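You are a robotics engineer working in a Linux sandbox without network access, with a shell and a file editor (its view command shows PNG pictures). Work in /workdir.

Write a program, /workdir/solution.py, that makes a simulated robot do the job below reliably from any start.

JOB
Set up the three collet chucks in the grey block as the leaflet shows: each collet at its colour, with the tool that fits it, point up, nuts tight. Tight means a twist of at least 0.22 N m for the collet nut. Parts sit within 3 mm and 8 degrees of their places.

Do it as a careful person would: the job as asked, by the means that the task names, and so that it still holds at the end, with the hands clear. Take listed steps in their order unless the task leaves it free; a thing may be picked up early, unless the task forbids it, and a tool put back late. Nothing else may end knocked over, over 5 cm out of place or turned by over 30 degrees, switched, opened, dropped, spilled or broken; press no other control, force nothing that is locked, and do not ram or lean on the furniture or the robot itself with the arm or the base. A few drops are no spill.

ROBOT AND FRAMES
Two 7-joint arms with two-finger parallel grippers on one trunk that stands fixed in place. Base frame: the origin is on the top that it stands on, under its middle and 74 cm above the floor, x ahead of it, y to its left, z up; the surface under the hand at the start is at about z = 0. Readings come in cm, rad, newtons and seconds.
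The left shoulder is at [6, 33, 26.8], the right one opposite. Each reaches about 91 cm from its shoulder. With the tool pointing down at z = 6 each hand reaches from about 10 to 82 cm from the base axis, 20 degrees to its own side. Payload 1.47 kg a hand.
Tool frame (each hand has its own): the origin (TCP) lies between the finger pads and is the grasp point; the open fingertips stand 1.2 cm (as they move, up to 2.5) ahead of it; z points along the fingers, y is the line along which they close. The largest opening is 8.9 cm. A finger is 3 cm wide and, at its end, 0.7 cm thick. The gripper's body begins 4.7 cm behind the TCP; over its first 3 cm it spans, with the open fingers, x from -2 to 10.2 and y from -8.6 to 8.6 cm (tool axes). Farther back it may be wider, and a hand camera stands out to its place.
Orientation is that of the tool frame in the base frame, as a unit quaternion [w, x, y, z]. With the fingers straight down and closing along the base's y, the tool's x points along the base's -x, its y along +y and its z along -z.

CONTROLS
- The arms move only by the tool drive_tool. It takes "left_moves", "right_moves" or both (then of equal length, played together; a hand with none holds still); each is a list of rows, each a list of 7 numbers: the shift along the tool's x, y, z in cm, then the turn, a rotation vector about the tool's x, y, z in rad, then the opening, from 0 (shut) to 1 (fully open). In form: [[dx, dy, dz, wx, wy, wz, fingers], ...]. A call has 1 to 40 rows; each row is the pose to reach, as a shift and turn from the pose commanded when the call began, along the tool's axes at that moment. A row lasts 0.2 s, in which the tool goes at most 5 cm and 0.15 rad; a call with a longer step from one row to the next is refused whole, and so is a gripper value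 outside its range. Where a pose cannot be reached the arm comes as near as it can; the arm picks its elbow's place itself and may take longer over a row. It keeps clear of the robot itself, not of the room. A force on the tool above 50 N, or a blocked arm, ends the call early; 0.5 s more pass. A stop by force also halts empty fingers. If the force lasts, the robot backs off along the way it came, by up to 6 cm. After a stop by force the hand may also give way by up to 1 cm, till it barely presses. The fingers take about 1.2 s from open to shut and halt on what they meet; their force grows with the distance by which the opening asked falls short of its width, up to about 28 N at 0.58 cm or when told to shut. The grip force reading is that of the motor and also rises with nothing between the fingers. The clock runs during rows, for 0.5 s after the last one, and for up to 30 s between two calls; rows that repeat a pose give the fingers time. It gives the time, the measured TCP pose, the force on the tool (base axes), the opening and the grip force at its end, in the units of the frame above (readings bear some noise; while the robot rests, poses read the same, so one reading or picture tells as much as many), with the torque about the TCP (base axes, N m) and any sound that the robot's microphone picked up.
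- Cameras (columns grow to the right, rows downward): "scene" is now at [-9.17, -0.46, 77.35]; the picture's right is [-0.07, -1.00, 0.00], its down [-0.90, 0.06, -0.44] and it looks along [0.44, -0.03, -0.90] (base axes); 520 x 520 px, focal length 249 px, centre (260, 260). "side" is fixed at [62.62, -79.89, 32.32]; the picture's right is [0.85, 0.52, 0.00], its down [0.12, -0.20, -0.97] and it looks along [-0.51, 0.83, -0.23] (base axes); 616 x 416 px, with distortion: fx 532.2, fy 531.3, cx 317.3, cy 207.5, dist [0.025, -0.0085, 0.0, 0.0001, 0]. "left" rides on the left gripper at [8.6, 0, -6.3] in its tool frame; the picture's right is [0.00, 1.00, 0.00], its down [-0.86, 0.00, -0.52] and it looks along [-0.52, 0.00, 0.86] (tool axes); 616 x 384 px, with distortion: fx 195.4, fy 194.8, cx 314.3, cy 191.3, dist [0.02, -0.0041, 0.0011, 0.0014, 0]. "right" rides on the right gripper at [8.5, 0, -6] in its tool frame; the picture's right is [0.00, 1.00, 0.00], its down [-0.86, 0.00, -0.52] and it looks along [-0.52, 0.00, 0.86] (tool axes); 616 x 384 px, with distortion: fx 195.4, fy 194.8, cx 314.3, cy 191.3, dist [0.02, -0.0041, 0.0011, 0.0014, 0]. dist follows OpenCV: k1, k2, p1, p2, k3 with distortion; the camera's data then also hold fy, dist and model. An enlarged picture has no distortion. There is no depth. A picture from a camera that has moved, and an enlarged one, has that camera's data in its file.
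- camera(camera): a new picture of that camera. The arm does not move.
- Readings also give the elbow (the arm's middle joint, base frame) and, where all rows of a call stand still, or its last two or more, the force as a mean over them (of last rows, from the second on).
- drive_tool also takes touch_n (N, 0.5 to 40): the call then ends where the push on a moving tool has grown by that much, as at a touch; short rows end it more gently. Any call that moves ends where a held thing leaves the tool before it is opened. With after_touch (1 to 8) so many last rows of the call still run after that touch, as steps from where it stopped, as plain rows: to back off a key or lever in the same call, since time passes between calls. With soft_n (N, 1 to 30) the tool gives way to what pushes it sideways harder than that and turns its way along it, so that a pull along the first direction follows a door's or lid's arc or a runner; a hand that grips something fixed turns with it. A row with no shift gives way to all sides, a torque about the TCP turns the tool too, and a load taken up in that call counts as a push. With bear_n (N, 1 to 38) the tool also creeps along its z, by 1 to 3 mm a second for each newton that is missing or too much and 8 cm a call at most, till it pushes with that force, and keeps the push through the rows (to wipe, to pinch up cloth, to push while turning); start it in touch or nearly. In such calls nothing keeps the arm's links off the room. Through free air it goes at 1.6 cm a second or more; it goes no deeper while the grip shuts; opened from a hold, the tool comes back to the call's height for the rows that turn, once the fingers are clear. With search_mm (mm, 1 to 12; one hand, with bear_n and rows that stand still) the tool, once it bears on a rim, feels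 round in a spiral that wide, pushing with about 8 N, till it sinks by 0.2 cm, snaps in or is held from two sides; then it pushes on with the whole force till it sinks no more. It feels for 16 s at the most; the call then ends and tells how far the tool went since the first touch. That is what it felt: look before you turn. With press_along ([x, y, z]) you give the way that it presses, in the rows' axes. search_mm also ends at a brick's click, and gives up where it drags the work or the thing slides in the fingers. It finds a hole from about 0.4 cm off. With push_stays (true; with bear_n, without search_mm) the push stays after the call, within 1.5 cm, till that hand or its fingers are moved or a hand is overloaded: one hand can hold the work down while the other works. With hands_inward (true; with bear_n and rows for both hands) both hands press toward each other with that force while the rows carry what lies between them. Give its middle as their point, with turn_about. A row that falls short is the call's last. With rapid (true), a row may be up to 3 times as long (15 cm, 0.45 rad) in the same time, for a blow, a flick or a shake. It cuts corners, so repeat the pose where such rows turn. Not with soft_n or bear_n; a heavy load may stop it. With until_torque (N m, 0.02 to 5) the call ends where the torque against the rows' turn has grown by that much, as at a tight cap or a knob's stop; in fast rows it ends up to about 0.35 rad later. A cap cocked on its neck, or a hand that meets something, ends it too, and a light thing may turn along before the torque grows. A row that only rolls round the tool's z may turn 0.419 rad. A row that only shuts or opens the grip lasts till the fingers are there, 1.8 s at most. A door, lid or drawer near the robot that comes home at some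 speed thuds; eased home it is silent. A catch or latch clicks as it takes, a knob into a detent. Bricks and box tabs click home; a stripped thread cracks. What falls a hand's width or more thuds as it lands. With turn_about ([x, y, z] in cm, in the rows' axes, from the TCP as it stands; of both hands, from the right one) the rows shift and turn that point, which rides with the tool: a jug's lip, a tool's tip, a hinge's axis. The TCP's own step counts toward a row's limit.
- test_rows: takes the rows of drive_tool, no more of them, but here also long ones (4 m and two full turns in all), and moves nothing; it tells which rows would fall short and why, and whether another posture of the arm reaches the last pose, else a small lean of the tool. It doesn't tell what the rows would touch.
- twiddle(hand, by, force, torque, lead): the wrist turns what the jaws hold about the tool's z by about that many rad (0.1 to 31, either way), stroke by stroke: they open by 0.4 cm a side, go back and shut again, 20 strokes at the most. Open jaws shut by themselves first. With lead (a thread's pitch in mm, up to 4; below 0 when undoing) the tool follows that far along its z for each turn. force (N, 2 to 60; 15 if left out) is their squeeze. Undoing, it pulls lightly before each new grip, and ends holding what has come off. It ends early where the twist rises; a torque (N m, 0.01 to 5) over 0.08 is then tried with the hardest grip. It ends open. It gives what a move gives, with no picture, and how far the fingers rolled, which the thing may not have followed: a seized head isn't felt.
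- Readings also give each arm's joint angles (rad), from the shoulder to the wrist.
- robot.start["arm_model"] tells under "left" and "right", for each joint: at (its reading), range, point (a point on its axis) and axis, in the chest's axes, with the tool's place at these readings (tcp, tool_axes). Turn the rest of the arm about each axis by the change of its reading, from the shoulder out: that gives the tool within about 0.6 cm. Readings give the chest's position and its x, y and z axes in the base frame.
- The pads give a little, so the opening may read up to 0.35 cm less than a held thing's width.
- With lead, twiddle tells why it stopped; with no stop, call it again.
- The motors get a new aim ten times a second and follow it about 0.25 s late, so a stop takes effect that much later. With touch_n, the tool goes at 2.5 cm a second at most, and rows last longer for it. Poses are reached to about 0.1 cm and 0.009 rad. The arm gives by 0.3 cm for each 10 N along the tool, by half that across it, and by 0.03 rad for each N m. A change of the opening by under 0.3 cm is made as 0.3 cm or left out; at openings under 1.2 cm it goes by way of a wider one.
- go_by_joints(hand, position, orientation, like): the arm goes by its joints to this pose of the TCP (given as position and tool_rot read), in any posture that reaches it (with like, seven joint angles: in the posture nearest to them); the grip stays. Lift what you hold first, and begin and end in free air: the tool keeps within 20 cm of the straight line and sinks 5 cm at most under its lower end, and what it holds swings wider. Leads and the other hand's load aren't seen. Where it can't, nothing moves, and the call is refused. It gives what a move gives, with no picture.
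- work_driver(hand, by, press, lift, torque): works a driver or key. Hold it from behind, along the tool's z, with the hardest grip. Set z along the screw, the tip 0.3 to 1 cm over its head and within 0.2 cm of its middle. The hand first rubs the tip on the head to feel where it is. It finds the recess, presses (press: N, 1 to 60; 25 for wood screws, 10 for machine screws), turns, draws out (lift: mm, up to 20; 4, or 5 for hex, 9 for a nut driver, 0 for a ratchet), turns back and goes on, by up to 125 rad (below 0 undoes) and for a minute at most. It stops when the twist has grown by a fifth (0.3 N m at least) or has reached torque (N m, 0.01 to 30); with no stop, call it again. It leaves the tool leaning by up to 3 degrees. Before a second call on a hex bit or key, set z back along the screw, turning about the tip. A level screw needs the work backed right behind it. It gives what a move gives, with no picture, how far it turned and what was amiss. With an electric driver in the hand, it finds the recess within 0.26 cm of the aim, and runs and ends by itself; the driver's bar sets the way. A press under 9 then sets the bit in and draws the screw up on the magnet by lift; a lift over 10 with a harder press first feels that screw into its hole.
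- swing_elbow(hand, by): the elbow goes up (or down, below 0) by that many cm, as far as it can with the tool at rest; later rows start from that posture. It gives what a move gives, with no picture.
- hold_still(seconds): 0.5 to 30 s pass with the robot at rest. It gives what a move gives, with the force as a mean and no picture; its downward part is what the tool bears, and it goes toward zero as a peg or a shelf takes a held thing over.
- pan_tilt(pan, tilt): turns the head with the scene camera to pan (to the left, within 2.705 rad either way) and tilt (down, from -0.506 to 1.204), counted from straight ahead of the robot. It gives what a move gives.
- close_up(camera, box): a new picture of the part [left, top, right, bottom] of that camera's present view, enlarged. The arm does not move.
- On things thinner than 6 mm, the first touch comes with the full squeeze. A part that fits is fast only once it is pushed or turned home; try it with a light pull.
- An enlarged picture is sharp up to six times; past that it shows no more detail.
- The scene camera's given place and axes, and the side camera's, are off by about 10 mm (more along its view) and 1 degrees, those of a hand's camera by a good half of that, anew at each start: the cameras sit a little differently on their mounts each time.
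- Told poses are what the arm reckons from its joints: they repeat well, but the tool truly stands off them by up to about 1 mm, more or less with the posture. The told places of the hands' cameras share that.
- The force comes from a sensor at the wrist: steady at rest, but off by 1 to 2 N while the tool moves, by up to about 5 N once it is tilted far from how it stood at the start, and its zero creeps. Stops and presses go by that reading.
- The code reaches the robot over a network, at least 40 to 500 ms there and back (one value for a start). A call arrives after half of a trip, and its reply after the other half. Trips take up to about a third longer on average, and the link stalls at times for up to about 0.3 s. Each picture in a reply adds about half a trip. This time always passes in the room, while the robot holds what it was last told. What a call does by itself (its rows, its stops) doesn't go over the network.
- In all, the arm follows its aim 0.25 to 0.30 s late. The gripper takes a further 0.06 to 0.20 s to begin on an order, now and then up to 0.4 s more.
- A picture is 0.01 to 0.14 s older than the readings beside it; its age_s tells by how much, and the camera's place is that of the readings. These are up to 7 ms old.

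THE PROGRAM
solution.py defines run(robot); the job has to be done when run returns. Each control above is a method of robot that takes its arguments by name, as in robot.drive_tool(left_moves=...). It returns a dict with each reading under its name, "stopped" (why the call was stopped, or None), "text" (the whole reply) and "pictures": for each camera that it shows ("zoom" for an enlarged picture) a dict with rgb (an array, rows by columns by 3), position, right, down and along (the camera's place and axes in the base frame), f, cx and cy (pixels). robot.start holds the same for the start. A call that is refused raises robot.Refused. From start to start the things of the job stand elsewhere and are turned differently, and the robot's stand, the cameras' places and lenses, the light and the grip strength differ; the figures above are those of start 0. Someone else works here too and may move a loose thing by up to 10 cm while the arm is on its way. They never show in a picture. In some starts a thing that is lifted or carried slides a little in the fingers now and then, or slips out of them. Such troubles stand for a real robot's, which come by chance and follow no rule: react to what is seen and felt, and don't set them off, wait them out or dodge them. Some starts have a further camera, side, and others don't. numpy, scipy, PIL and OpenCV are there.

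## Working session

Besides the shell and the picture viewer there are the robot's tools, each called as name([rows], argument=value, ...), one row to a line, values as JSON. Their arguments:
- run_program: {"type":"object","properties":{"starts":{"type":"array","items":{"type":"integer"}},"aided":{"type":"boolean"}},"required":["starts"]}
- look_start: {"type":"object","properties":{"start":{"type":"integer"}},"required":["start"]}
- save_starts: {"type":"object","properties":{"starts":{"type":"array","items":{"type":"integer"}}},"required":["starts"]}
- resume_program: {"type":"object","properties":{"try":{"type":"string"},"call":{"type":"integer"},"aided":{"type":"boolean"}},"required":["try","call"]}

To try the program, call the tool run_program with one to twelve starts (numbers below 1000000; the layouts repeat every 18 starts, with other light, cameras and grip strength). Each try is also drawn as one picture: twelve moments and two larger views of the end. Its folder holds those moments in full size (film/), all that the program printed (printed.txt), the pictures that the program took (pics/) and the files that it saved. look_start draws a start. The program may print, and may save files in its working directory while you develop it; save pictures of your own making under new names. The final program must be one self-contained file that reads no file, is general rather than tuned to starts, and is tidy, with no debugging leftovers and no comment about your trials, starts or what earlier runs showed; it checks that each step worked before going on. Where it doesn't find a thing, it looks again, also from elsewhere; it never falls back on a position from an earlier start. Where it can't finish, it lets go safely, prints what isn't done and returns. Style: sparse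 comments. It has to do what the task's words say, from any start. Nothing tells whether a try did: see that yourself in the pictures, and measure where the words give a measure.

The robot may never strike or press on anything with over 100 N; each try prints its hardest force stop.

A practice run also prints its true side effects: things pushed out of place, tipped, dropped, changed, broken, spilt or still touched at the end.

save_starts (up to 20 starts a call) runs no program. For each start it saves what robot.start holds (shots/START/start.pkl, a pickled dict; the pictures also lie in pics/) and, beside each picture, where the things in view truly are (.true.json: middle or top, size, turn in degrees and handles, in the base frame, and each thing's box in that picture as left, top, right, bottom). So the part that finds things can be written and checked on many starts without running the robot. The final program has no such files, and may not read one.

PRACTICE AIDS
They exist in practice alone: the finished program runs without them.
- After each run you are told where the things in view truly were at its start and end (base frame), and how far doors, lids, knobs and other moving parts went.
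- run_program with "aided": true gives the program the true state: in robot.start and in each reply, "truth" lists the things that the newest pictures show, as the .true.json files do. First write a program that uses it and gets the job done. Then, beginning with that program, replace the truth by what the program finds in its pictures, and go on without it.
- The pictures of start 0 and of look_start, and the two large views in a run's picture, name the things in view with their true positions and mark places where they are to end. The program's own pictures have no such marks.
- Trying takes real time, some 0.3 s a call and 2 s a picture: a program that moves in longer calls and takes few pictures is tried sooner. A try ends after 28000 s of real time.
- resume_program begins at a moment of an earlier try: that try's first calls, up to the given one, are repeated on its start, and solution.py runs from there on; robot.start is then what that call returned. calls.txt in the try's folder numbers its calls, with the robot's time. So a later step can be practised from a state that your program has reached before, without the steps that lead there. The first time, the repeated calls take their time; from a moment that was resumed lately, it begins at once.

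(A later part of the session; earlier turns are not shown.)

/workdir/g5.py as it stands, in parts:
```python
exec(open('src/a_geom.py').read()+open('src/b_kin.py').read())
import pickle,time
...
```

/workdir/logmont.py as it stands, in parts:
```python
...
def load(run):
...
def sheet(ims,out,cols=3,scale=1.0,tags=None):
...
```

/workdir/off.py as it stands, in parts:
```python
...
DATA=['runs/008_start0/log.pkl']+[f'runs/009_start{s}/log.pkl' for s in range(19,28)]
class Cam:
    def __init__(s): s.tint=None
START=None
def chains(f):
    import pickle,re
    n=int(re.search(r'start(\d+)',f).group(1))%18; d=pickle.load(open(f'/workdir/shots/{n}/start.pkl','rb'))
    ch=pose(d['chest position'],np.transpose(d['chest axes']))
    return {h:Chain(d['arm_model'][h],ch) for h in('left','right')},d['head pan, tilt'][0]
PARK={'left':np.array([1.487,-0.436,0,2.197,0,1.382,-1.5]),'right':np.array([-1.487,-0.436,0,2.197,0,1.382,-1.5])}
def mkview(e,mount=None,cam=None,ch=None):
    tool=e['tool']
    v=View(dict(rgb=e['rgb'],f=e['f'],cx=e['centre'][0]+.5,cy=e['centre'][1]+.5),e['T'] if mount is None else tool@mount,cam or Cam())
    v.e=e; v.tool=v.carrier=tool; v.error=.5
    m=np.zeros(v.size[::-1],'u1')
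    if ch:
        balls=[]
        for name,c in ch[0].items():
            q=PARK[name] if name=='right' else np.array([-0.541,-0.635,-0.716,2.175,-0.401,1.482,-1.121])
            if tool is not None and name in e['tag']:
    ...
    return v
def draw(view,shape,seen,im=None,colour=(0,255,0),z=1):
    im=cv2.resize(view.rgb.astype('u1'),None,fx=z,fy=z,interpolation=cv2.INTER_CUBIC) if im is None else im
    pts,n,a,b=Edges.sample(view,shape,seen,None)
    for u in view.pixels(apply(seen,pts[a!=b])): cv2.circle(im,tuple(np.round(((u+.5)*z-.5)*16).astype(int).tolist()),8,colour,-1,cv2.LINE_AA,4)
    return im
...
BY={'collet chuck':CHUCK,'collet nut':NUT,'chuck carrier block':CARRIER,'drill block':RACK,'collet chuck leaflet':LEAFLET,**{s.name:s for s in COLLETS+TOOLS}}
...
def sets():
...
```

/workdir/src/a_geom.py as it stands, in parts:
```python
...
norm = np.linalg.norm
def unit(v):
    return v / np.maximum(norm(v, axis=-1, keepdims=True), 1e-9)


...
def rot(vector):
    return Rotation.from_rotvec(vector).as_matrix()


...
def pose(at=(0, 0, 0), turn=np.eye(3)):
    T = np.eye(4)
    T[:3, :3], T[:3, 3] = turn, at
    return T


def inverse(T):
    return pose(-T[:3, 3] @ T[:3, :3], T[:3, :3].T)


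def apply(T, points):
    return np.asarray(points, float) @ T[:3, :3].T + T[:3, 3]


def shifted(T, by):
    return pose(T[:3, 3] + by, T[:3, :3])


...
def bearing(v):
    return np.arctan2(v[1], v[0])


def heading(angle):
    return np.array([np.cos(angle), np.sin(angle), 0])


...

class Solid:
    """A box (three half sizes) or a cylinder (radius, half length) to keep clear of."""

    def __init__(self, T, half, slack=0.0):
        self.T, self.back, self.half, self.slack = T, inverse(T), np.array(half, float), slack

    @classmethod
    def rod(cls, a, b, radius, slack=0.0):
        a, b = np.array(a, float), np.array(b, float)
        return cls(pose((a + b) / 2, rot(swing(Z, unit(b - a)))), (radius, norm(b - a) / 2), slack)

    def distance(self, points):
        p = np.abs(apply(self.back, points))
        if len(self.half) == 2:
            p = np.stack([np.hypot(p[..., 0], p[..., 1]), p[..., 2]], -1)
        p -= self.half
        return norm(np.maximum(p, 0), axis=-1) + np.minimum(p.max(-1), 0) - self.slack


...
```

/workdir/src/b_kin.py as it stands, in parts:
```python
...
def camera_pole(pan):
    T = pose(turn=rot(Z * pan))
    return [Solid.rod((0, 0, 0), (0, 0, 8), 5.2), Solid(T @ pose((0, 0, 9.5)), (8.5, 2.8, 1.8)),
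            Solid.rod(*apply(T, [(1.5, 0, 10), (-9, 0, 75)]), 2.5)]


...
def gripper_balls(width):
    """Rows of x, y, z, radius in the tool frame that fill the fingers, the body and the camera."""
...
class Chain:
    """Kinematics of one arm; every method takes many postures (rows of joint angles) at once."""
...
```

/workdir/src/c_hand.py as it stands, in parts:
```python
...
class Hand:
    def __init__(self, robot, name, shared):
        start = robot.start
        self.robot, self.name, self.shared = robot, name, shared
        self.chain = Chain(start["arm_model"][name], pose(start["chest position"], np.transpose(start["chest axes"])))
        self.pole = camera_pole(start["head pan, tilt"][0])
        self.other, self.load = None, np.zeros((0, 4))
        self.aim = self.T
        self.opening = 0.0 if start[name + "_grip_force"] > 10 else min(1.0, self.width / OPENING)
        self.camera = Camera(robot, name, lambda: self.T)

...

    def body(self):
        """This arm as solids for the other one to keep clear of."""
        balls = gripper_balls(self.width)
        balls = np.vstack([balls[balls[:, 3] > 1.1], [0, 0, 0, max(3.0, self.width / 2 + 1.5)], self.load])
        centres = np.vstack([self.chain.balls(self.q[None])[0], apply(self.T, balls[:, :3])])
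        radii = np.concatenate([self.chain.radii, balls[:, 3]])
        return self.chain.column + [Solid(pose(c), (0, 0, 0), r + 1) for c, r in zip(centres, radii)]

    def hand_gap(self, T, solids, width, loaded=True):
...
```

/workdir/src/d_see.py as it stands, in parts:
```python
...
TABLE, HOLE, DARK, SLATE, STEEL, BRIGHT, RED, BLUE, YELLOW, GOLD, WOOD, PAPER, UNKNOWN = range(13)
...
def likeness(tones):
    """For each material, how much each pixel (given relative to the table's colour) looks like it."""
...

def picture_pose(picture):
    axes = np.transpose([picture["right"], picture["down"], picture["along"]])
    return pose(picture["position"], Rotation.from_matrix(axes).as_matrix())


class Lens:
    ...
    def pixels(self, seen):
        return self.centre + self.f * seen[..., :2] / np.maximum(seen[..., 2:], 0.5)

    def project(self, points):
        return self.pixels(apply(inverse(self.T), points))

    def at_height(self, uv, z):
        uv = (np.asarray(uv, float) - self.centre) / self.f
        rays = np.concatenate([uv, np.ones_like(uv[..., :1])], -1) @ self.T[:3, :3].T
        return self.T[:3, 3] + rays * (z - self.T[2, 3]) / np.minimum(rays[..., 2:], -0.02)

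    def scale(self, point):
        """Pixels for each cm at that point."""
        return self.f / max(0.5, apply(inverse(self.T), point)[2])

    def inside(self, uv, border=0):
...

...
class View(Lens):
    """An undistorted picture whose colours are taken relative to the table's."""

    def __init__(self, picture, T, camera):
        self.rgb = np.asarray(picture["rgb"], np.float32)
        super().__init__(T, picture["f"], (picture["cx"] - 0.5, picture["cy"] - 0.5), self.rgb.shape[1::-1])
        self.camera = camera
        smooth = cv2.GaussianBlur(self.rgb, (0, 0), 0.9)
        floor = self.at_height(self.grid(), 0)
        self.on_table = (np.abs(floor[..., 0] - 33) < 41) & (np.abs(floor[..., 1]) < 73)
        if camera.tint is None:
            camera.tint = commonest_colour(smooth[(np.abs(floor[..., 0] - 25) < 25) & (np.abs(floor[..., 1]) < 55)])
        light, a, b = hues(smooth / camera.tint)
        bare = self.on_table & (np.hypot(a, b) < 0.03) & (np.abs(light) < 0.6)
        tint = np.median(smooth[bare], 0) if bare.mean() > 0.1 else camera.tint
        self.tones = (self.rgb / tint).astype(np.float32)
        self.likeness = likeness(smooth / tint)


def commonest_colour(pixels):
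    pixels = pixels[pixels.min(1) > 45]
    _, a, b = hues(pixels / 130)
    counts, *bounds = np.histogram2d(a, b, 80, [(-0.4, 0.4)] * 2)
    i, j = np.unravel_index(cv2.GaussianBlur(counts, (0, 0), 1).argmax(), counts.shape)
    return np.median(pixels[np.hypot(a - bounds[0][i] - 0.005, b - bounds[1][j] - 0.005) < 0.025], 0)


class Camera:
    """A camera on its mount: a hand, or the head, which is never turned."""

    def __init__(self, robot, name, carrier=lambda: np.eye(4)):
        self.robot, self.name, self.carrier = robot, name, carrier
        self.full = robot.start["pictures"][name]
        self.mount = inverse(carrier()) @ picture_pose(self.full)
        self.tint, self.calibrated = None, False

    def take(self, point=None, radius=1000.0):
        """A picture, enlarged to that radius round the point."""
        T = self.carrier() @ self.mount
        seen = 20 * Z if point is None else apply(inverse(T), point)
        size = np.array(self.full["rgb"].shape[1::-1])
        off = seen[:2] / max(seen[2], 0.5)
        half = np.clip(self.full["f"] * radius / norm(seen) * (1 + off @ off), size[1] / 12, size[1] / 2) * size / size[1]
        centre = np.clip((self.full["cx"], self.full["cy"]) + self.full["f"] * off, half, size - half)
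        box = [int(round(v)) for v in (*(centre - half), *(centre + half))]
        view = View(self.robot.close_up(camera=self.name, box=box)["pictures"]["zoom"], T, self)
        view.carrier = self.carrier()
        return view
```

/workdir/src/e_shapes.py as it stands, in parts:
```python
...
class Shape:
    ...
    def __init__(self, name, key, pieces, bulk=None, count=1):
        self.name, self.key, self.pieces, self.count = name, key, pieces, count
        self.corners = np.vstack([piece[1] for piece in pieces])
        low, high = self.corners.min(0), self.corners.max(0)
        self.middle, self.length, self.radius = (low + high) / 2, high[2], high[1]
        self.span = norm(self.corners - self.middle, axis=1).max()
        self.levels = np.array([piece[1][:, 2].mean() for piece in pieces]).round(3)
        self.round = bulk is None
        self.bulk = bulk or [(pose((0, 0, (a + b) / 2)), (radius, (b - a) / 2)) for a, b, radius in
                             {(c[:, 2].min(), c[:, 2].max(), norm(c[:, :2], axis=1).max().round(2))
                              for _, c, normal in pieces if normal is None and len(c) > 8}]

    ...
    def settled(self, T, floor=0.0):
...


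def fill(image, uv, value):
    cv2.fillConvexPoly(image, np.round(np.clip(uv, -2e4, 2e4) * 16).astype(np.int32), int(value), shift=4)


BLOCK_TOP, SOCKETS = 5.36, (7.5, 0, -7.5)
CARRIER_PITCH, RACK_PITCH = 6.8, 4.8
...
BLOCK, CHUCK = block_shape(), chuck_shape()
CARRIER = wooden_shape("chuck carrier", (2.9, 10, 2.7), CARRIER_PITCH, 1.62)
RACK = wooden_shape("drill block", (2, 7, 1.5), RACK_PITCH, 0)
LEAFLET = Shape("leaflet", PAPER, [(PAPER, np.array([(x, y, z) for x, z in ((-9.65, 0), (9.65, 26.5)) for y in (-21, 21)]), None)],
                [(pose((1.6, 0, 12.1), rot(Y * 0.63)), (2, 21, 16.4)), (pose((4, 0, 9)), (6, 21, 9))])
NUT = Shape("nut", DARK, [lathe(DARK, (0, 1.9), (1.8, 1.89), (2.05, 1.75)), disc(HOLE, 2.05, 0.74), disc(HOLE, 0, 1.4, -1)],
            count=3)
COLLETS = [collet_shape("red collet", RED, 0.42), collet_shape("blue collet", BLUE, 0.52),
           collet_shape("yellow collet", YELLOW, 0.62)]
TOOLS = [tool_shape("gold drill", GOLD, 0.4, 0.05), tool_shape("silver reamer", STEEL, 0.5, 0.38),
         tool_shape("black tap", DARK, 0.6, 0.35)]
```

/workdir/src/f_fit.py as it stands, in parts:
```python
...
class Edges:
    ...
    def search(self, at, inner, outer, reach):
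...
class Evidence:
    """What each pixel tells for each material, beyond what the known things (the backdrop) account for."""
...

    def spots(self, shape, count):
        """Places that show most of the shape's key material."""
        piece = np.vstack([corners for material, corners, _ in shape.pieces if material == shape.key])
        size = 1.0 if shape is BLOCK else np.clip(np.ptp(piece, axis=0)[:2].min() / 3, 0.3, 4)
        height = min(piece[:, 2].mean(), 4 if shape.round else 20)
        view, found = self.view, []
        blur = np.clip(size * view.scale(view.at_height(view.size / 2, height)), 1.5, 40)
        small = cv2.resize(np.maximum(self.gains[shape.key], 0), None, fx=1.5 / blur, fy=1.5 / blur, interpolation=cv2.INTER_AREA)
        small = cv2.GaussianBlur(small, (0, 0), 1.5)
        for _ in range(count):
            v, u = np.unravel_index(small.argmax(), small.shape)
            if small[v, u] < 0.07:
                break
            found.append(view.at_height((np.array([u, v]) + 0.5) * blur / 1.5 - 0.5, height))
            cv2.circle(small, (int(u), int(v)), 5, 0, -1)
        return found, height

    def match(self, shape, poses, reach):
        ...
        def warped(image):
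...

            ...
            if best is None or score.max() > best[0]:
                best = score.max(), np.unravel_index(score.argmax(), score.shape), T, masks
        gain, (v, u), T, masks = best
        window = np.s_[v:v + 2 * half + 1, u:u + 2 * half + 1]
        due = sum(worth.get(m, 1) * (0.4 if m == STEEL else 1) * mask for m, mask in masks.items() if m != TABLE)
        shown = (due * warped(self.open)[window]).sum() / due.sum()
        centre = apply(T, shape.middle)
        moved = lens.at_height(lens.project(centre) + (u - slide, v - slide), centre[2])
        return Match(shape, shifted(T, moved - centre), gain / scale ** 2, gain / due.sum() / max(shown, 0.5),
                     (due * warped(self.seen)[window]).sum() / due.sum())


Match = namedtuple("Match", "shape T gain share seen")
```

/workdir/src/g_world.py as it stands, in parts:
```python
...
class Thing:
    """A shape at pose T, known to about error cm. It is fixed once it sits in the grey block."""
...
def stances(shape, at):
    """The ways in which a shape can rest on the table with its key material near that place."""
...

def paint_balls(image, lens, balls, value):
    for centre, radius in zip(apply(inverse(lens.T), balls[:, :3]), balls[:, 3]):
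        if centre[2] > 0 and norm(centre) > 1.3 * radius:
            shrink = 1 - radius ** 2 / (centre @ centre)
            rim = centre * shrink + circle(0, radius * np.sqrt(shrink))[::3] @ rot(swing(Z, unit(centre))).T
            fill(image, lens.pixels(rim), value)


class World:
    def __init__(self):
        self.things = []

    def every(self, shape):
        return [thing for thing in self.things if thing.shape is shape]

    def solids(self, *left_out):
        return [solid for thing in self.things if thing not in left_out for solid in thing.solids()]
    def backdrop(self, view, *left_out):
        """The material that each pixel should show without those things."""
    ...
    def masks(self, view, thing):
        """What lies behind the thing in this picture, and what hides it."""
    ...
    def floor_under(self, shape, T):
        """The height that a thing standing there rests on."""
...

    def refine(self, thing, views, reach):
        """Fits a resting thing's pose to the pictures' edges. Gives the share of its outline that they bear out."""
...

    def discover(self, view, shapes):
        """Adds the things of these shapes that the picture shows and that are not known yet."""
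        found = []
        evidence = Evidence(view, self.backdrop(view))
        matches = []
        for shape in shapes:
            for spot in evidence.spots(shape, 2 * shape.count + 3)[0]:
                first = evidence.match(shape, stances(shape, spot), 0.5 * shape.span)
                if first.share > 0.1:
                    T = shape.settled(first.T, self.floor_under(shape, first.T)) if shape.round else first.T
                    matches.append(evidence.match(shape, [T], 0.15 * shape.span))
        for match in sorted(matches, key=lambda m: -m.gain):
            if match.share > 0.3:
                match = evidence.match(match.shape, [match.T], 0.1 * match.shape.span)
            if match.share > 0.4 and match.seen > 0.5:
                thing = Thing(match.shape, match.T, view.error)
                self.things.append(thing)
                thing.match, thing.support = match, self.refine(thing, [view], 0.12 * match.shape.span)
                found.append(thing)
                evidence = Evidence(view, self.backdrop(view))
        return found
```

View /workdir/v/a.png

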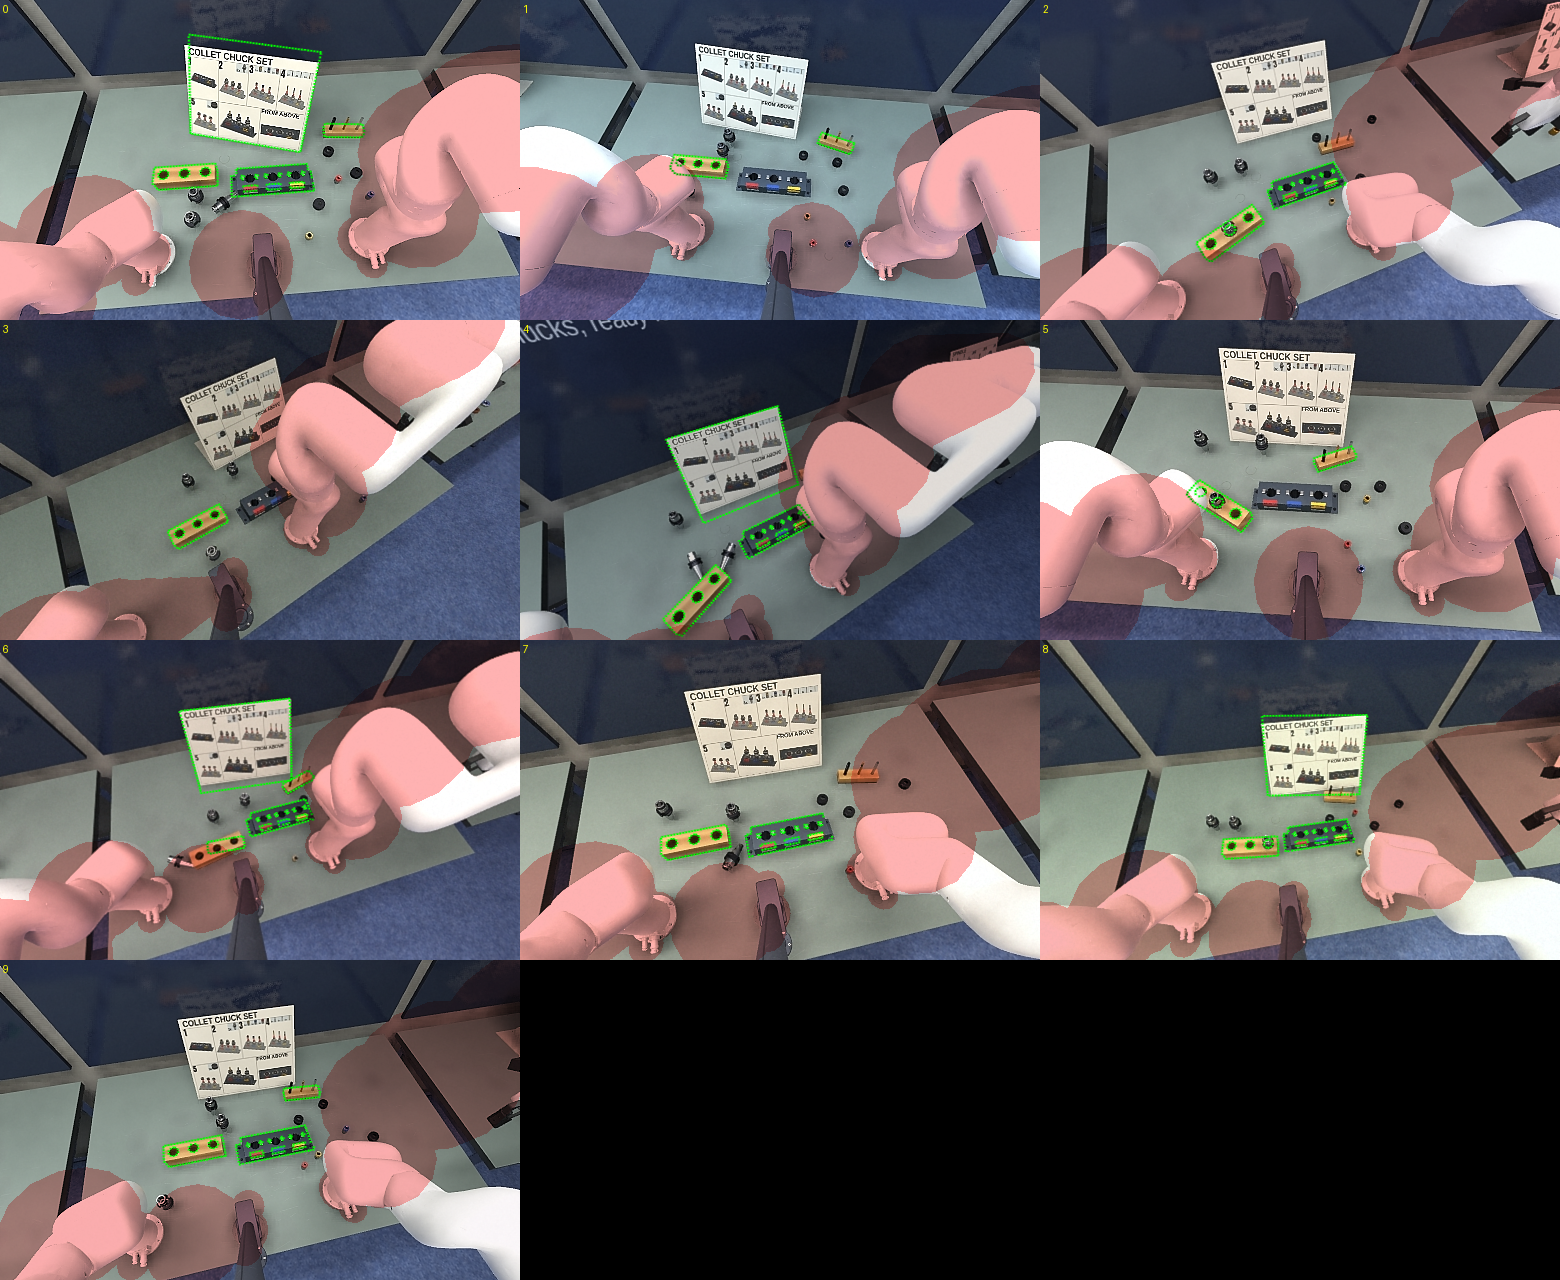

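```bash
cd /workdir && python3 - <<'EOF'
import re
def sub(f,a,b):
    s=open(f).read(); assert a in s,(f,a); open(f,'w').write(s.replace(a,b))
sub('src/a_geom.py','''    def distance(self, points):''','''    @classmethod
    def ball(cls, centre, radius):
        return cls(pose(centre), (0, 0, 0), radius)

    def corners(self):
        core = np.sign(SPHERE) * self.half if len(self.half) == 3 else np.column_stack(
            [unit(SPHERE[:, :2]) * self.half[0], np.sign(SPHERE[:, 2]) * self.half[1]])
        return apply(self.T, core + self.slack * SPHERE)

    def distance(self, points):''')
sub('src/a_geom.py','''class Solid:''','''SPHERE = np.array([np.sqrt(1 - z * z) * heading(2.4 * k) + z * Z for k, z in enumerate(np.linspace(-0.99, 0.99, 80))])


class Solid:''')
sub('src/c_hand.py',"[Solid(pose(c), (0, 0, 0), r + 1) for c, r in zip(centres, radii)]","[Solid.ball(c, r + 1) for c, r in zip(centres, radii)]")
sub('src/e_shapes.py',"((-9.65, 0), (9.65, 26.5))","((-9.65, 0), (4.3, 26.4))")
sub('src/e_shapes.py',"[(pose((1.6, 0, 12.1), rot(Y * 0.63)), (2, 21, 16.4)), (pose((4, 0, 9)), (6, 21, 9))]","[(pose((-0.9, 0, 12.3), rot(Y * 0.486)), (2, 21, 15)), (pose((4, 0, 8)), (6, 21, 8))]")
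sub('src/f_fit.py','''        return Match(shape, shifted(T, moved - centre), gain / scale ** 2, gain / due.sum() / max(shown, 0.5),
                     (due * warped(self.seen)[window]).sum() / due.sum())''','''        return Match(shape, shifted(T, moved - centre), gain / scale ** 2, gain / due.sum() / max(shown, 0.5),
                     (due * warped(self.seen)[window]).sum() / due.sum(), -gains[TABLE][window][masks[TABLE]].mean())''')
sub('src/f_fit.py','"shape T gain share seen"','"shape T gain share seen clutter"')
sub('src/f_fit.py','''            found.append(view.at_height((np.array([u, v]) + 0.5) * blur / 1.5 - 0.5, height))
''','''            found.append(view.at_height((np.array([u, v]) + 0.5) * blur / 1.5 - 0.5, height))
''')
sub('src/f_fit.py',"return found, height","return found")
sub('src/f_fit.py',"if small[v, u] < 0.07:","if small[v, u] < least:")
sub('src/f_fit.py',"def spots(self, shape, count):","def spots(self, shape, count, least):")
s=open('src/d_see.py').read()
i=s.index('class Camera:')
s=s[:i]+'''class Camera:
    """A hand's camera; mount is its pose in the tool frame."""

    def __init__(self, hand):
        self.hand, self.full = hand, hand.robot.start["pictures"][hand.name]
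        self.mount = inverse(hand.T) @ picture_pose(self.full)
        self.tint, self.calibrated = None, False

    def take(self, point, radius):
        """A picture, enlarged to that radius round the point."""
        hand = self.hand
        seen = apply(inverse(hand.T @ self.mount), point)
        size = np.array(self.full["rgb"].shape[1::-1])
        off = seen[:2] / max(seen[2], 0.5)
        half = np.clip(self.full["f"] * radius / norm(seen) * (1 + off @ off), size[1] / 12, size[1] / 2) * size / size[1]
        centre = np.clip((self.full["cx"], self.full["cy"]) + self.full["f"] * off, half, size - half)
        box = [int(round(v)) for v in (*(centre - half), *(centre + half))]
        picture = hand.robot.close_up(camera=hand.name, box=box)["pictures"]["zoom"]
        return View(picture, self, hand.T, hand.width, hand.arm() + hand.other.body() + hand.pole)
'''
s=s.replace('''    def __init__(self, picture, T, camera):
        self.rgb = np.asarray(picture["rgb"], np.float32)
        super().__init__(T, picture["f"], (picture["cx"] - 0.5, picture["cy"] - 0.5), self.rgb.shape[1::-1])
        self.camera = camera
''','''    def __init__(self, picture, camera, tool, width, robot_solids):
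        self.rgb = np.asarray(picture["rgb"], np.float32)
        super().__init__(tool @ camera.mount, picture["f"], (picture["cx"] - 0.5, picture["cy"] - 0.5), self.rgb.shape[1::-1])
        self.camera, self.tool, self.width = camera, tool, width
        balls = gripper_balls(width)[:-4]
        self.blocked = self.covered(robot_solids + [Solid.ball(apply(tool, b[:3]), b[3] + 0.25) for b in balls])
''')
s=s.replace('''        self.likeness = likeness(smooth / tint)
''','''        self.likeness = likeness(smooth / tint)

    def covered(self, solids):
        image, back = np.zeros(self.size[::-1], np.uint8), inverse(self.T)
        for solid in solids:
            seen = apply(back, solid.corners())
            seen = seen[seen[:, 2] > 0.4 * norm(seen, axis=1)]
            if len(seen) > 2:
                fill(image, cv2.convexHull(self.pixels(seen).astype(np.float32))[:, 0], 1)
        return image > 0

    def error_at(self, point):
        """How well this picture tells the place of a thing there."""
        ray = point - self.T[:3, 3]
        return 0.003 * (abs(ray[2]) + 3 * norm(ray[:2])) + 0.6 / self.scale(point) + (not self.camera.calibrated)
''')
s=s.replace('''def picture_pose(''','''def fill(image, uv, value):
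    cv2.fillConvexPoly(image, np.round(np.clip(uv, -2e4, 2e4) * 16).astype(np.int32), int(value), shift=4)


def picture_pose(''')
open('src/d_see.py','w').write(s)
sub('src/e_shapes.py','''def fill(image, uv, value):
    cv2.fillConvexPoly(image, np.round(np.clip(uv, -2e4, 2e4) * 16).astype(np.int32), int(value), shift=4)


''','')
sub('src/c_hand.py','Camera(robot, name, lambda: self.T)','Camera(self)')
sub('src/c_hand.py','''    def body(self):
        """This arm as solids for the other one to keep clear of."""
        balls = gripper_balls(self.width)
        balls = np.vstack([balls[balls[:, 3] > 1.1], [0, 0, 0, max(3.0, self.width / 2 + 1.5)], self.load])
        centres = np.vstack([self.chain.balls(self.q[None])[0], apply(self.T, balls[:, :3])])
        radii = np.concatenate([self.chain.radii, balls[:, 3]])
        return self.chain.column + [Solid.ball(c, r + 1) for c, r in zip(centres, radii)]
''','''    def arm(self, links=8):
        centres = self.chain.balls(self.q[None])[0]
        return self.chain.column + [Solid.ball(c, r + 1) for c, r in zip(centres[:links], self.chain.radii)]

    def body(self):
        """This arm and hand as solids for the other one to keep clear of."""
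        balls = gripper_balls(self.width)
        balls = np.vstack([balls[balls[:, 3] > 1.1], [0, 0, 0, max(3.0, self.width / 2 + 1.5)], self.load])
        return self.arm(None) + [Solid.ball(apply(self.T, ball[:3]), ball[3] + 1) for ball in balls]
''')
s=open('src/g_world.py').read()
i=s.index('def paint_balls'); j=s.index('class World'); s=s[:i]+s[j:]
i=s.index('    def discover')
s=s[:i]+'''    def observe(self, view, afresh=()):
        """Brings what is known up to date with a picture. Things seen better than before are found afresh."""
        self.confirmed, earlier = [], []
        for thing in [t for t in self.things if not t.fixed and not t.holder and t.shape is not BLOCK]:
            if not view.inside(view.project(thing.middle), -view.scale(thing.middle) * thing.shape.span / 2):
                continue
            error = view.error_at(thing.middle)
            match = Evidence(view, self.backdrop(view, thing)).match(thing.shape, [thing.T], 0.3 + error + thing.error)
            if match.seen > (0.85 if thing.shape.round else 0.45):
                if match.share < 0.15 or thing in afresh:
                    self.things.remove(thing)
                elif error < 0.8 * thing.error or norm(match.T - thing.T) > 0.5 + error + thing.error:
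                    self.things.remove(thing)
                    earlier.append(thing)
                else:
                    self.confirmed.append(thing)
        for shapes in ([BLOCK], [LEAFLET], [CARRIER, RACK], [CHUCK, NUT] + COLLETS, TOOLS):
            self.discover(view, shapes)
            for thing in [t for t in earlier if t.shape in shapes]:
                if len(self.every(thing.shape)) < thing.shape.count and all(
                        norm(t.middle - thing.middle) > thing.shape.radius for t in self.things if t.shape in shapes):
                    self.things.append(thing)
            if RACK in shapes:
                self.stock_rack(view)

    def stock_rack(self, view):
        """Puts the tools that have not been taken yet in the drill block's holes."""
        rack = next((thing for thing in self.confirmed if thing.shape is RACK), None)
        if not rack or not self.in_rack:
            return
        holes = [rack.T @ pose((0, k * RACK_PITCH, 0.5)) for k in (-1, 0, 1)]
        self.things = [thing for thing in self.things if thing.shape not in self.in_rack]
        evidence = Evidence(view, self.backdrop(view))
        gains = [[evidence.match(shape, [T], 0.2).gain for T in holes] for shape in self.in_rack]
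        order = max(itertools.permutations(range(3), len(gains)), key=lambda o: sum(g[k] for g, k in zip(gains, o)))
        for shape, k in zip(self.in_rack, order):
            self.things.append(Thing(shape, holes[k], rack.error))
            self.things[-1].holder = rack

    def discover(self, view, shapes):
        """Adds the things of these shapes that the picture shows and that were not expected there."""
        evidence, matches = Evidence(view, self.backdrop(view)), []
        for shape in shapes:
            missing = len(self.every(shape)) < shape.count and shape not in self.in_rack
            if missing or shape not in TOOLS + [BLOCK, LEAFLET]:
                for spot in evidence.spots(shape, 2 * shape.count + 3, 0.07 if missing else 0.3):
                    first = evidence.match(shape, stances(shape, spot), 0.5 * shape.span)
                    if first.share > 0.1:
                        T = shape.settled(first.T, self.floor_under(shape, first.T)) if shape.round else first.T
                        matches.append(evidence.match(shape, [T], 0.15 * shape.span))
        for match in sorted(matches, key=lambda m: -m.gain):
            shape = match.shape
            if match.share > 0.25:
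                match = evidence.match(shape, [match.T], 0.1 * shape.span)
            if match.share < 0.25 or match.seen < (0.7 if shape.round else 0.25 if shape is LEAFLET else 0.5):
                continue
            thing = Thing(shape, match.T, view.error_at(apply(match.T, shape.middle)) + 0.5 * (1 - match.seen))
            thing.match, thing.support = match, self.refine(thing, [view], 0.12 * shape.span)
            stale = [t for t in self.every(shape) if t not in self.confirmed and not t.fixed and not t.holder]
            full = len(self.every(shape)) >= shape.count
            self.log.append(thing)
            if thing.support + match.share - match.clutter > 0.75 + 0.3 * full and (stale or not full):
                if full:
                    self.things.remove(min(stale, key=lambda t: norm(t.middle - thing.middle)))
                self.things.append(thing)
                self.confirmed.append(thing)
                evidence = Evidence(view, self.backdrop(view))
'''
s=s.replace("        self.things = []\n","        self.things, self.confirmed, self.in_rack, self.log = [], [], list(TOOLS), []\n")
open('src/g_world.py','w').write(s)

s=open('off.py').read()
i=s.index('class Cam:'); j=s.index('def draw')
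s=s[:i]+'''class Cam:
    def __init__(s,mount): s.tint=None; s.mount=mount; s.calibrated=True
def chains(f):
    import pickle,re
    n=int(re.search(r'start(\\d+)',f).group(1))%18; d=pickle.load(open(f'/workdir/shots/{n}/start.pkl','rb'))
    ch=pose(d['chest position'],np.transpose(d['chest axes']))
    return {h:Chain(d['arm_model'][h],ch) for h in('left','right')},d['head pan, tilt'][0]
def mkview(e,cam=None,ch=None):
    tool=e['tool']; solids=e.get('robot',[])
    solids=[Solid(*s) for s in solids]
    if ch and not solids:
        solids=camera_pole(ch[1])
        for name,c in ch[0].items():
            solids+=c.column+[Solid.ball(c.base+Z*26.7,11)]
    v=View(dict(rgb=e['rgb'],f=e['f'],cx=e['centre'][0]+.5,cy=e['centre'][1]+.5),cam or Cam(inverse(tool)@e['T']),tool,e['width'],solids)
    v.e=e
    return v
'''+s[j:]
i=s.index("        cams={"); s=s[:i]+'''        cams={k:Cam(cal[f,k][0]) for k in('left','right')}; ch=chains(f)
        yield f,[mkview(e,cams[e['tag'].split()[1]],ch) for e in L if e['tool'] is not None],list(truth.values()),B
def overlay(v,things,z=1):
    im=cv2.resize(v.rgb.astype('u1'),None,fx=z,fy=z,interpolation=cv2.INTER_CUBIC)
    if z==1: im[v.blocked]=im[v.blocked]*(1,.75,.75)
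    for t in things:
        if apply(inverse(v.T),t.middle)[2]>5: im=draw(v,t.shape,inverse(v.T)@t.T,im,z=z)
    return im
'''
open('off.py','w').write(s)
EOF
cat > g9.py <<'EOF'
exec(open('off.py').read())
ims=[];tags=[]
for f,V,truth,B in sets():
    t0=time.time(); W=World(); W.things.append(Thing(BLOCK,B)); out=[]
    for k,v in enumerate([v for v in V if 'survey' in v.e['tag']]+[v for v in V if 'survey' not in v.e['tag']]):
        W.log=[]; W.observe(v)
        for t in W.log:
            c=[(norm((np.array(u['centre'])-t.middle)[:2]),u) for u in truth if BY[u['name']] is t.shape]
            d,u=min(c,key=lambda x:x[0]) if c else (-1,None); acc=t in W.things
            right=u is not None and d<1.5 and ((u['tilt']>45)==(abs(t.T[2,2])<.7)) and t.T[2,2]>-.7
            sc=t.support+t.match.share-t.match.clutter
            if u is not None and (acc!=right or (right and (sc<1.0 or d>.1+t.error))):
                print(f[5:16],k,v.e['tag'],t.shape.name,'ACC' if acc else 'rej','ok' if right else 'WRONG',t.middle,'d %.2f e %.2f up %.1f share %.2f seen %.2f clut %.2f sup %.2f'%(d,t.error,t.T[2,2],t.match.share,t.match.seen,t.match.clutter,t.support))
                if acc!=right and len(ims)<12: ims.append(overlay(v,[t])); tags.append(f[5:16]+f' {k} '+t.shape.name)
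    errs=[]
    for u in truth:
        c=[norm((np.array(u['centre'])-t.middle)[:2]) for t in W.things if BY[u['name']] is t.shape]
        if 'leaf' in u['name'] and c: print('leaflet',W.every(LEAFLET)[0].T[:2,3],np.degrees(bearing(W.every(LEAFLET)[0].T[:,0])).round(1),u['centre'],u['yaw']+90)
        elif not c or min(c)>.15: errs.append((u['name'],round(float(min(c)),2) if c else None))
    print('==',f[5:16],round(time.time()-t0,1),len(W.things),errs)
if ims: sheet(ims,'v/a.png',3,1,tags)
EOF
sed -i 's/self.middle, self.length, self.radius = (low + high) \/ 2, high\[2\], high\[1\]/self.middle, self.length, self.radius = (low + high) \/ 2, high[2], high[1]/' src/e_shapes.py; python3 g9.py 2>&1 | cut -c1-190 | head -120
```

```text
008_start0/ 0 survey right red collet ACC ok [ 25.898 -27.033   1.7  ] d 0.10 e 0.23 up 1.0 share 0.56 seen 1.00 clut 0.55 sup 0.90
008_start0/ 1 survey right red collet rej ok [ 26.103 -27.221   1.7  ] d 0.37 e 0.42 up 1.0 share 0.63 seen 1.00 clut 0.06 sup 0.90
008_start0/ 2 survey left leaflet ACC WRONG [51.197  2.028 13.2  ] d 2.54 e 0.68 up 1.0 share 0.56 seen 0.34 clut 0.01 sup 0.96
008_start0/ 2 survey left chuck ACC ok [20.982 11.214  2.131] d 0.42 e 0.30 up 0.2 share 0.90 seen 1.00 clut 0.03 sup 0.64
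008_start0/ 2 survey left red collet ACC WRONG [52.49   8.144  1.   ] d 44.13 e 0.39 up 0.0 share 0.96 seen 1.00 clut -0.00 sup 0.30
008_start0/ 4 cal right drill block rej ok [ 45.609 -33.399   1.625] d 0.35 e 0.52 up 1.0 share 0.28 seen 0.78 clut 0.02 sup 1.00
008_start0/ 13 cal left chuck ACC WRONG [48.844 -9.678  2.144] d 34.86 e 0.33 up 0.1 share 0.79 seen 1.00 clut -0.00 sup 0.30
008_start0/ 14 cal left chuck ACC WRONG [ 46.354 -11.282   2.117] d 33.91 e 0.28 up 0.2 share 0.79 seen 1.00 clut -0.00 sup 0.35
008_start0/ 15 cal left chuck ACC WRONG [48.45  -7.055  2.131] d 33.05 e 0.33 up 0.2 share 0.82 seen 1.00 clut -0.00 sup 0.31
leaflet [53.767  1.286] -16.1 [53.6, 1.2, 13.3] -16.0
== 008_start0/ 12.2 16 [('collet chuck', 7.75), ('black tap', 0.19)]
009_start19 0 survey right nut ACC WRONG [40.747 -6.131  1.9  ] d 0.55 e 0.43 up 0.0 share 0.76 seen 1.00 clut 0.03 sup 0.61
009_start19 1 survey right drill block rej ok [ 48.085 -18.528   1.625] d 0.42 e 0.56 up 1.0 share 0.32 seen 1.00 clut 0.04 sup 0.93
009_start19 2 survey left leaflet ACC WRONG [58.401 18.115 13.2  ] d 2.61 e 0.67 up 1.0 share 0.72 seen 0.43 clut 0.01 sup 0.94
009_start19 2 survey left blue collet ACC WRONG [57.759 22.387  1.   ] d 67.50 e 0.45 up 0.0 share 0.66 seen 1.00 clut -0.00 sup 0.40
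009_start19 17 look left blue collet ACC WRONG [57.727 20.86   1.   ] d 66.49 e 0.23 up 0.0 share 0.68 seen 1.00 clut -0.00 sup 0.34
leaflet [61.059 17.814] -6.5 [61.0, 17.9, 13.3] -6.0
== 009_start19 13.7 16 [('gold drill', 0.15), ('blue collet', 66.49), ('black tap', 0.18), ('drill block', 0.15)]
009_start20 0 survey right nut ACC WRONG [ 47.74  -57.838   1.9  ] d 0.68 e 0.53 up 0.0 share 0.82 seen 1.00 clut 0.12 sup 0.50
009_start20 1 survey right drill block rej ok [ 40.221 -38.08    1.625] d 0.20 e 0.36 up 1.0 share 0.26 seen 1.00 clut 0.03 sup 0.81
009_start20 1 survey right nut ACC WRONG [ 47.334 -58.343   1.9  ] d 0.59 e 0.39 up 0.0 share 0.70 seen 1.00 clut 0.05 sup 0.46
009_start20 3 cal right yellow collet ACC ok [ 17.909 -25.78    1.7  ] d 0.13 e 0.20 up 1.0 share 0.43 seen 1.00 clut 0.05 sup 0.61
009_start20 9 look right drill block ACC ok [ 39.654 -38.006   1.625] d 0.65 e 0.32 up 1.0 share 0.99 seen 0.67 clut 0.02 sup 0.88
009_start20 9 look right drill block rej ok [ 39.654 -38.006   1.625] d 0.65 e 0.31 up 1.0 share 0.31 seen 0.68 clut 0.01 sup 0.88
009_start20 9 look right drill block rej ok [ 39.654 -38.006   1.625] d 0.65 e 0.33 up 1.0 share 0.31 seen 0.64 clut 0.02 sup 0.88
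009_start20 14 cal left red collet rej ok [ 16.495 -33.716   1.7  ] d 0.13 e 0.29 up 1.0 share 0.60 seen 1.00 clut 0.01 sup 0.89
== 009_start20 10.5 15 [('collet chuck leaflet', None)]
009_start21 0 survey right nut ACC WRONG [ 33.354 -56.961   1.9  ] d 0.84 e 0.46 up 0.0 share 0.76 seen 1.00 clut 0.06 sup 0.42
009_start21 0 survey right nut ACC WRONG [ 38.669 -65.034   1.9  ] d 1.17 e 0.55 up 0.0 share 0.77 seen 1.00 clut 0.07 sup 0.46
009_start21 0 survey right yellow collet ACC WRONG [ 17.127 -42.218   1.   ] d 1.12 e 0.36 up 0.0 share 0.41 seen 1.00 clut 0.05 sup 0.39
009_start21 1 survey right leaflet ACC WRONG [ 55.05  -37.833  13.2  ] d 2.45 e 0.78 up 1.0 share 0.37 seen 0.25 clut 0.01 sup 1.00
009_start21 1 survey right red collet rej ok [ 10.247 -43.129   1.7  ] d 0.20 e 0.37 up 1.0 share 0.71 seen 1.00 clut 0.06 sup 0.00
009_start21 4 cal right yellow collet ACC WRONG [ 16.971 -42.6     1.   ] d 1.51 e 0.26 up 0.0 share 0.54 seen 1.00 clut 0.03 sup 0.26
leaflet [ 57.717 -37.632] 4.3 [57.5, -37.7, 13.3] 4.0
== 009_start21 11.0 16 [('gold drill', 0.18), ('silver reamer', 0.18), ('black tap', 0.16)]
009_start22 0 survey right leaflet ACC WRONG [ 55.184 -23.99   13.2  ] d 2.42 e 0.69 up 1.0 share 0.58 seen 0.39 clut 0.02 sup 0.96
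009_start22 0 survey right chuck ACC WRONG [ 53.601 -38.471   2.145] d 43.21 e 0.45 up 0.3 share 0.86 seen 1.00 clut -0.00 sup 0.46
009_start22 0 survey right chuck ACC WRONG [ 53.647 -35.713   2.2  ] d 41.13 e 0.45 up 0.3 share 0.53 seen 1.00 clut -0.00 sup 0.30
009_start22 0 survey right chuck ACC WRONG [ 51.52  -20.839   4.8  ] d 26.61 e 0.40 up 1.0 share 0.68 seen 1.00 clut -0.00 sup 0.26
009_start22 0 survey right nut ACC WRONG [ 51.711 -24.835   1.9  ] d 32.50 e 0.41 up 0.0 share 0.49 seen 1.00 clut -0.00 sup 0.40
009_start22 0 survey right yellow collet ACC ok [ 34.773 -41.6     1.7  ] d 0.03 e 0.35 up 1.0 share 0.40 seen 1.00 clut 0.26 sup 0.80
009_start22 15 look left chuck ACC ok [46.914  5.764  4.8  ] d 0.41 e 0.09 up 1.0 share 0.94 seen 1.00 clut 0.02 sup 0.80
009_start22 16 look left chuck ACC ok [28.842  5.448  2.087] d 0.42 e 0.09 up 0.3 share 0.93 seen 1.00 clut 0.00 sup 0.80
009_start22 17 look left chuck ACC ok [26.424 -4.536  2.102] d 0.36 e 0.09 up 0.2 share 0.73 seen 1.00 clut 0.05 sup 0.39
009_start22 18 look left chuck carrier ACC ok [18.21   7.682  2.825] d 0.36 e 0.11 up 1.0 share 0.79 seen 1.00 clut 0.04 sup 0.98
009_start22 18 look left chuck ACC ok [28.959  5.301  2.103] d 0.41 e 0.27 up 0.3 share 0.81 seen 0.89 clut 0.01 sup 0.84
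leaflet [ 57.856 -24.108] -2.5 [57.6, -23.9, 13.3] -2.0
== 009_start22 14.2 16 [('collet chuck', 0.41), ('collet chuck', 0.41), ('collet chuck', 10.52), ('black tap', 0.15), ('chuck carrier block', 0.36)]
009_start23 0 survey right drill block ACC ok [43.401 -7.617  1.625] d 0.59 e 0.44 up 1.0 share 0.85 seen 1.00 clut 0.15 sup 0.88
009_start23 0 survey right chuck ACC WRONG [53.008 19.488  2.594] d 7.60 e 0.73 up 0.4 share 0.64 seen 0.95 clut 0.41 sup 0.58
009_start23 0 survey right yellow collet ACC WRONG [24.203 -0.63   1.   ] d 17.95 e 0.48 up 0.0 share 0.55 seen 1.00 clut -0.00 sup 0.40
009_start23 2 survey left leaflet ACC WRONG [57.169  9.857 13.2  ] d 2.53 e 0.69 up 1.0 share 0.64 seen 0.39 clut 0.03 sup 0.93
009_start23 2 survey left chuck ACC WRONG [55.98  -2.24   2.094] d 22.57 e 0.47 up 0.2 share 0.62 seen 0.98 clut -0.00 sup 0.44
009_start23 2 survey left chuck rej ok [22.408 28.59   5.4  ] d 0.01 e 0.34 up 1.0 share 0.77 seen 1.00 clut 0.01 sup 0.80
009_start23 2 survey left red collet ACC WRONG [56.863 16.335  1.   ] d 52.53 e 0.44 up 0.0 share 0.96 seen 1.00 clut -0.00 sup 0.44
009_start23 18 look left nut ACC WRONG [54.795 12.169  1.025] d 32.25 e 0.20 up -1.0 share 0.80 seen 1.00 clut -0.00 sup 0.28
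009_start23 18 look left red collet ACC WRONG [55.98  15.694  1.   ] d 51.44 e 0.20 up 0.0 share 0.75 seen 1.00 clut -0.00 sup 0.29
leaflet [59.844  9.827] -0.6 [59.7, 9.9, 13.3] 0.0
== 009_start23 13.8 16 [('red collet', 51.44), ('collet chuck', 25.58), ('silver reamer', 0.19), ('collet nut', 11.67)]
009_start24 0 survey right leaflet ACC WRONG [ 53.191 -12.345  13.2  ] d 2.31 e 0.75 up 1.0 share 0.43 seen 0.31 clut 0.05 sup 0.84
009_start24 0 survey right red collet ACC ok [ 17.266 -40.291   1.7  ] d 0.45 e 0.34 up 1.0 share 0.75 seen 1.00 clut 0.20 sup 0.94
009_start24 0 survey right chuck ACC WRONG [ 50.113 -14.091   2.141] d 19.28 e 0.44 up 0.1 share 0.49 seen 1.00 clut -0.00 sup 0.41
009_start24 0 survey right blue collet ACC ok [ 17.046 -49.848   1.7  ] d 0.57 e 0.41 up 1.0 share 0.66 seen 1.00 clut 0.15 sup 0.95
009_start24 1 survey right red collet rej ok [ 17.909 -40.401   1.7  ] d 0.37 e 0.33 up 1.0 share 1.04 seen 1.00 clut 0.05 sup 0.87
009_start24 1 survey right nut rej ok [ 28.499 -32.637   1.025] d 0.50 e 0.37 up 1.0 share 0.36 seen 1.00 clut 0.02 sup 1.00
009_start24 1 survey right nut rej ok [ 23.255 -40.628   1.025] d 0.36 e 0.31 up 1.0 share 0.36 seen 1.00 clut 0.01 sup 1.00
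009_start24 1 survey right yellow collet ACC WRONG [ 37.747 -29.008   1.   ] d 34.81 e 0.42 up 0.0 share 0.82 seen 1.00 clut 0.17 sup 0.25
009_start24 2 survey left red collet ACC WRONG [52.818 -8.353  1.   ] d 47.75 e 0.47 up 0.0 share 0.91 seen 1.00 clut -0.00 sup 0.42
leaflet [ 55.844 -12.692] -7.4 [55.5, -12.3, 13.3] -7.0
== 009_start24 11.8 16 [('gold drill', 4.72), ('collet chuck', 14.3), ('silver reamer', 4.92), ('yellow collet', 0.39)]
009_start25 0 survey right nut ACC WRONG [ 32.801 -53.874   1.9  ] d 0.85 e 0.45 up 0.0 share 0.75 seen 1.00 clut 0.03 sup 0.70
009_start25 0 survey right chuck ACC ok [18.022  9.376  2.161] d 1.19 e 0.67 up 0.0 share 0.73 seen 0.72 clut 0.09 sup 0.54
009_start25 0 survey right yellow collet ACC ok [ 18.287 -33.337   1.7  ] d 0.06 e 0.30 up 1.0 share 0.41 seen 1.00 clut 0.17 sup 0.75
== 009_start25 11.7 15 [('collet chuck leaflet', None)]
009_start26 0 survey right nut ACC WRONG [ 37.271 -52.78    1.9  ] d 0.76 e 0.44 up 0.0 share 0.74 seen 1.00 clut 0.03 sup 0.64
009_start26 0 survey right chuck ACC WRONG [24.86   9.549  2.224] d 4.45 e 0.59 up 0.3 share 0.67 seen 0.92 clut 0.01 sup 0.41
009_start26 0 survey right red collet ACC ok [ 35.154 -32.231   1.7  ] d 0.06 e 0.28 up 1.0 share 0.75 seen 1.00 clut 0.46 sup 0.70
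009_start26 0 survey right yellow collet ACC WRONG [ 46.214 -23.275   1.7  ] d 29.30 e 0.39 up 1.0 share 0.79 seen 1.00 clut 0.01 sup 0.00
009_start26 0 survey right yellow collet rej ok [ 17.444 -28.662   1.7  ] d 0.08 e 0.29 up 1.0 share 0.38 seen 1.00 clut 0.19 sup 0.85
009_start26 1 survey right drill block rej ok [ 44.396 -28.159   1.625] d 0.12 e 0.46 up 1.0 share 0.30 seen 1.00 clut 0.04 sup 0.90
009_start26 4 cal right drill block ACC WRONG [24.281  8.97   1.625] d 42.23 e 0.51 up 1.0 share 0.26 seen 0.67 clut 0.03 sup 0.94
009_start26 17 look left chuck carrier ACC WRONG [20.055 21.594  2.825] d 11.12 e 0.48 up 1.0 share 0.61 seen 0.51 clut 0.12 sup 0.48
== 009_start26 14.6 15 [('collet chuck leaflet', None)]
009_start27 1 survey right chuck ACC WRONG [ 58.373 -29.814   2.131] d 37.17 e 0.64 up 0.2 share 0.78 seen 0.79 clut 0.22 sup 0.41
009_start27 2 survey left yellow collet ACC WRONG [ 58.213 -28.288   1.   ] d 38.42 e 0.68 up 0.0 share 1.46 seen 1.00 clut 0.50 sup 0.22
009_start27 3 cal right red collet rej ok [ 16.882 -23.082   1.7  ] d 0.03 e 0.20 up 1.0 share 0.32 seen 1.00 clut 0.04 sup 0.87
== 009_start27 12.1 15 [('collet chuck', 33.22), ('collet chuck leaflet', None)]
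```

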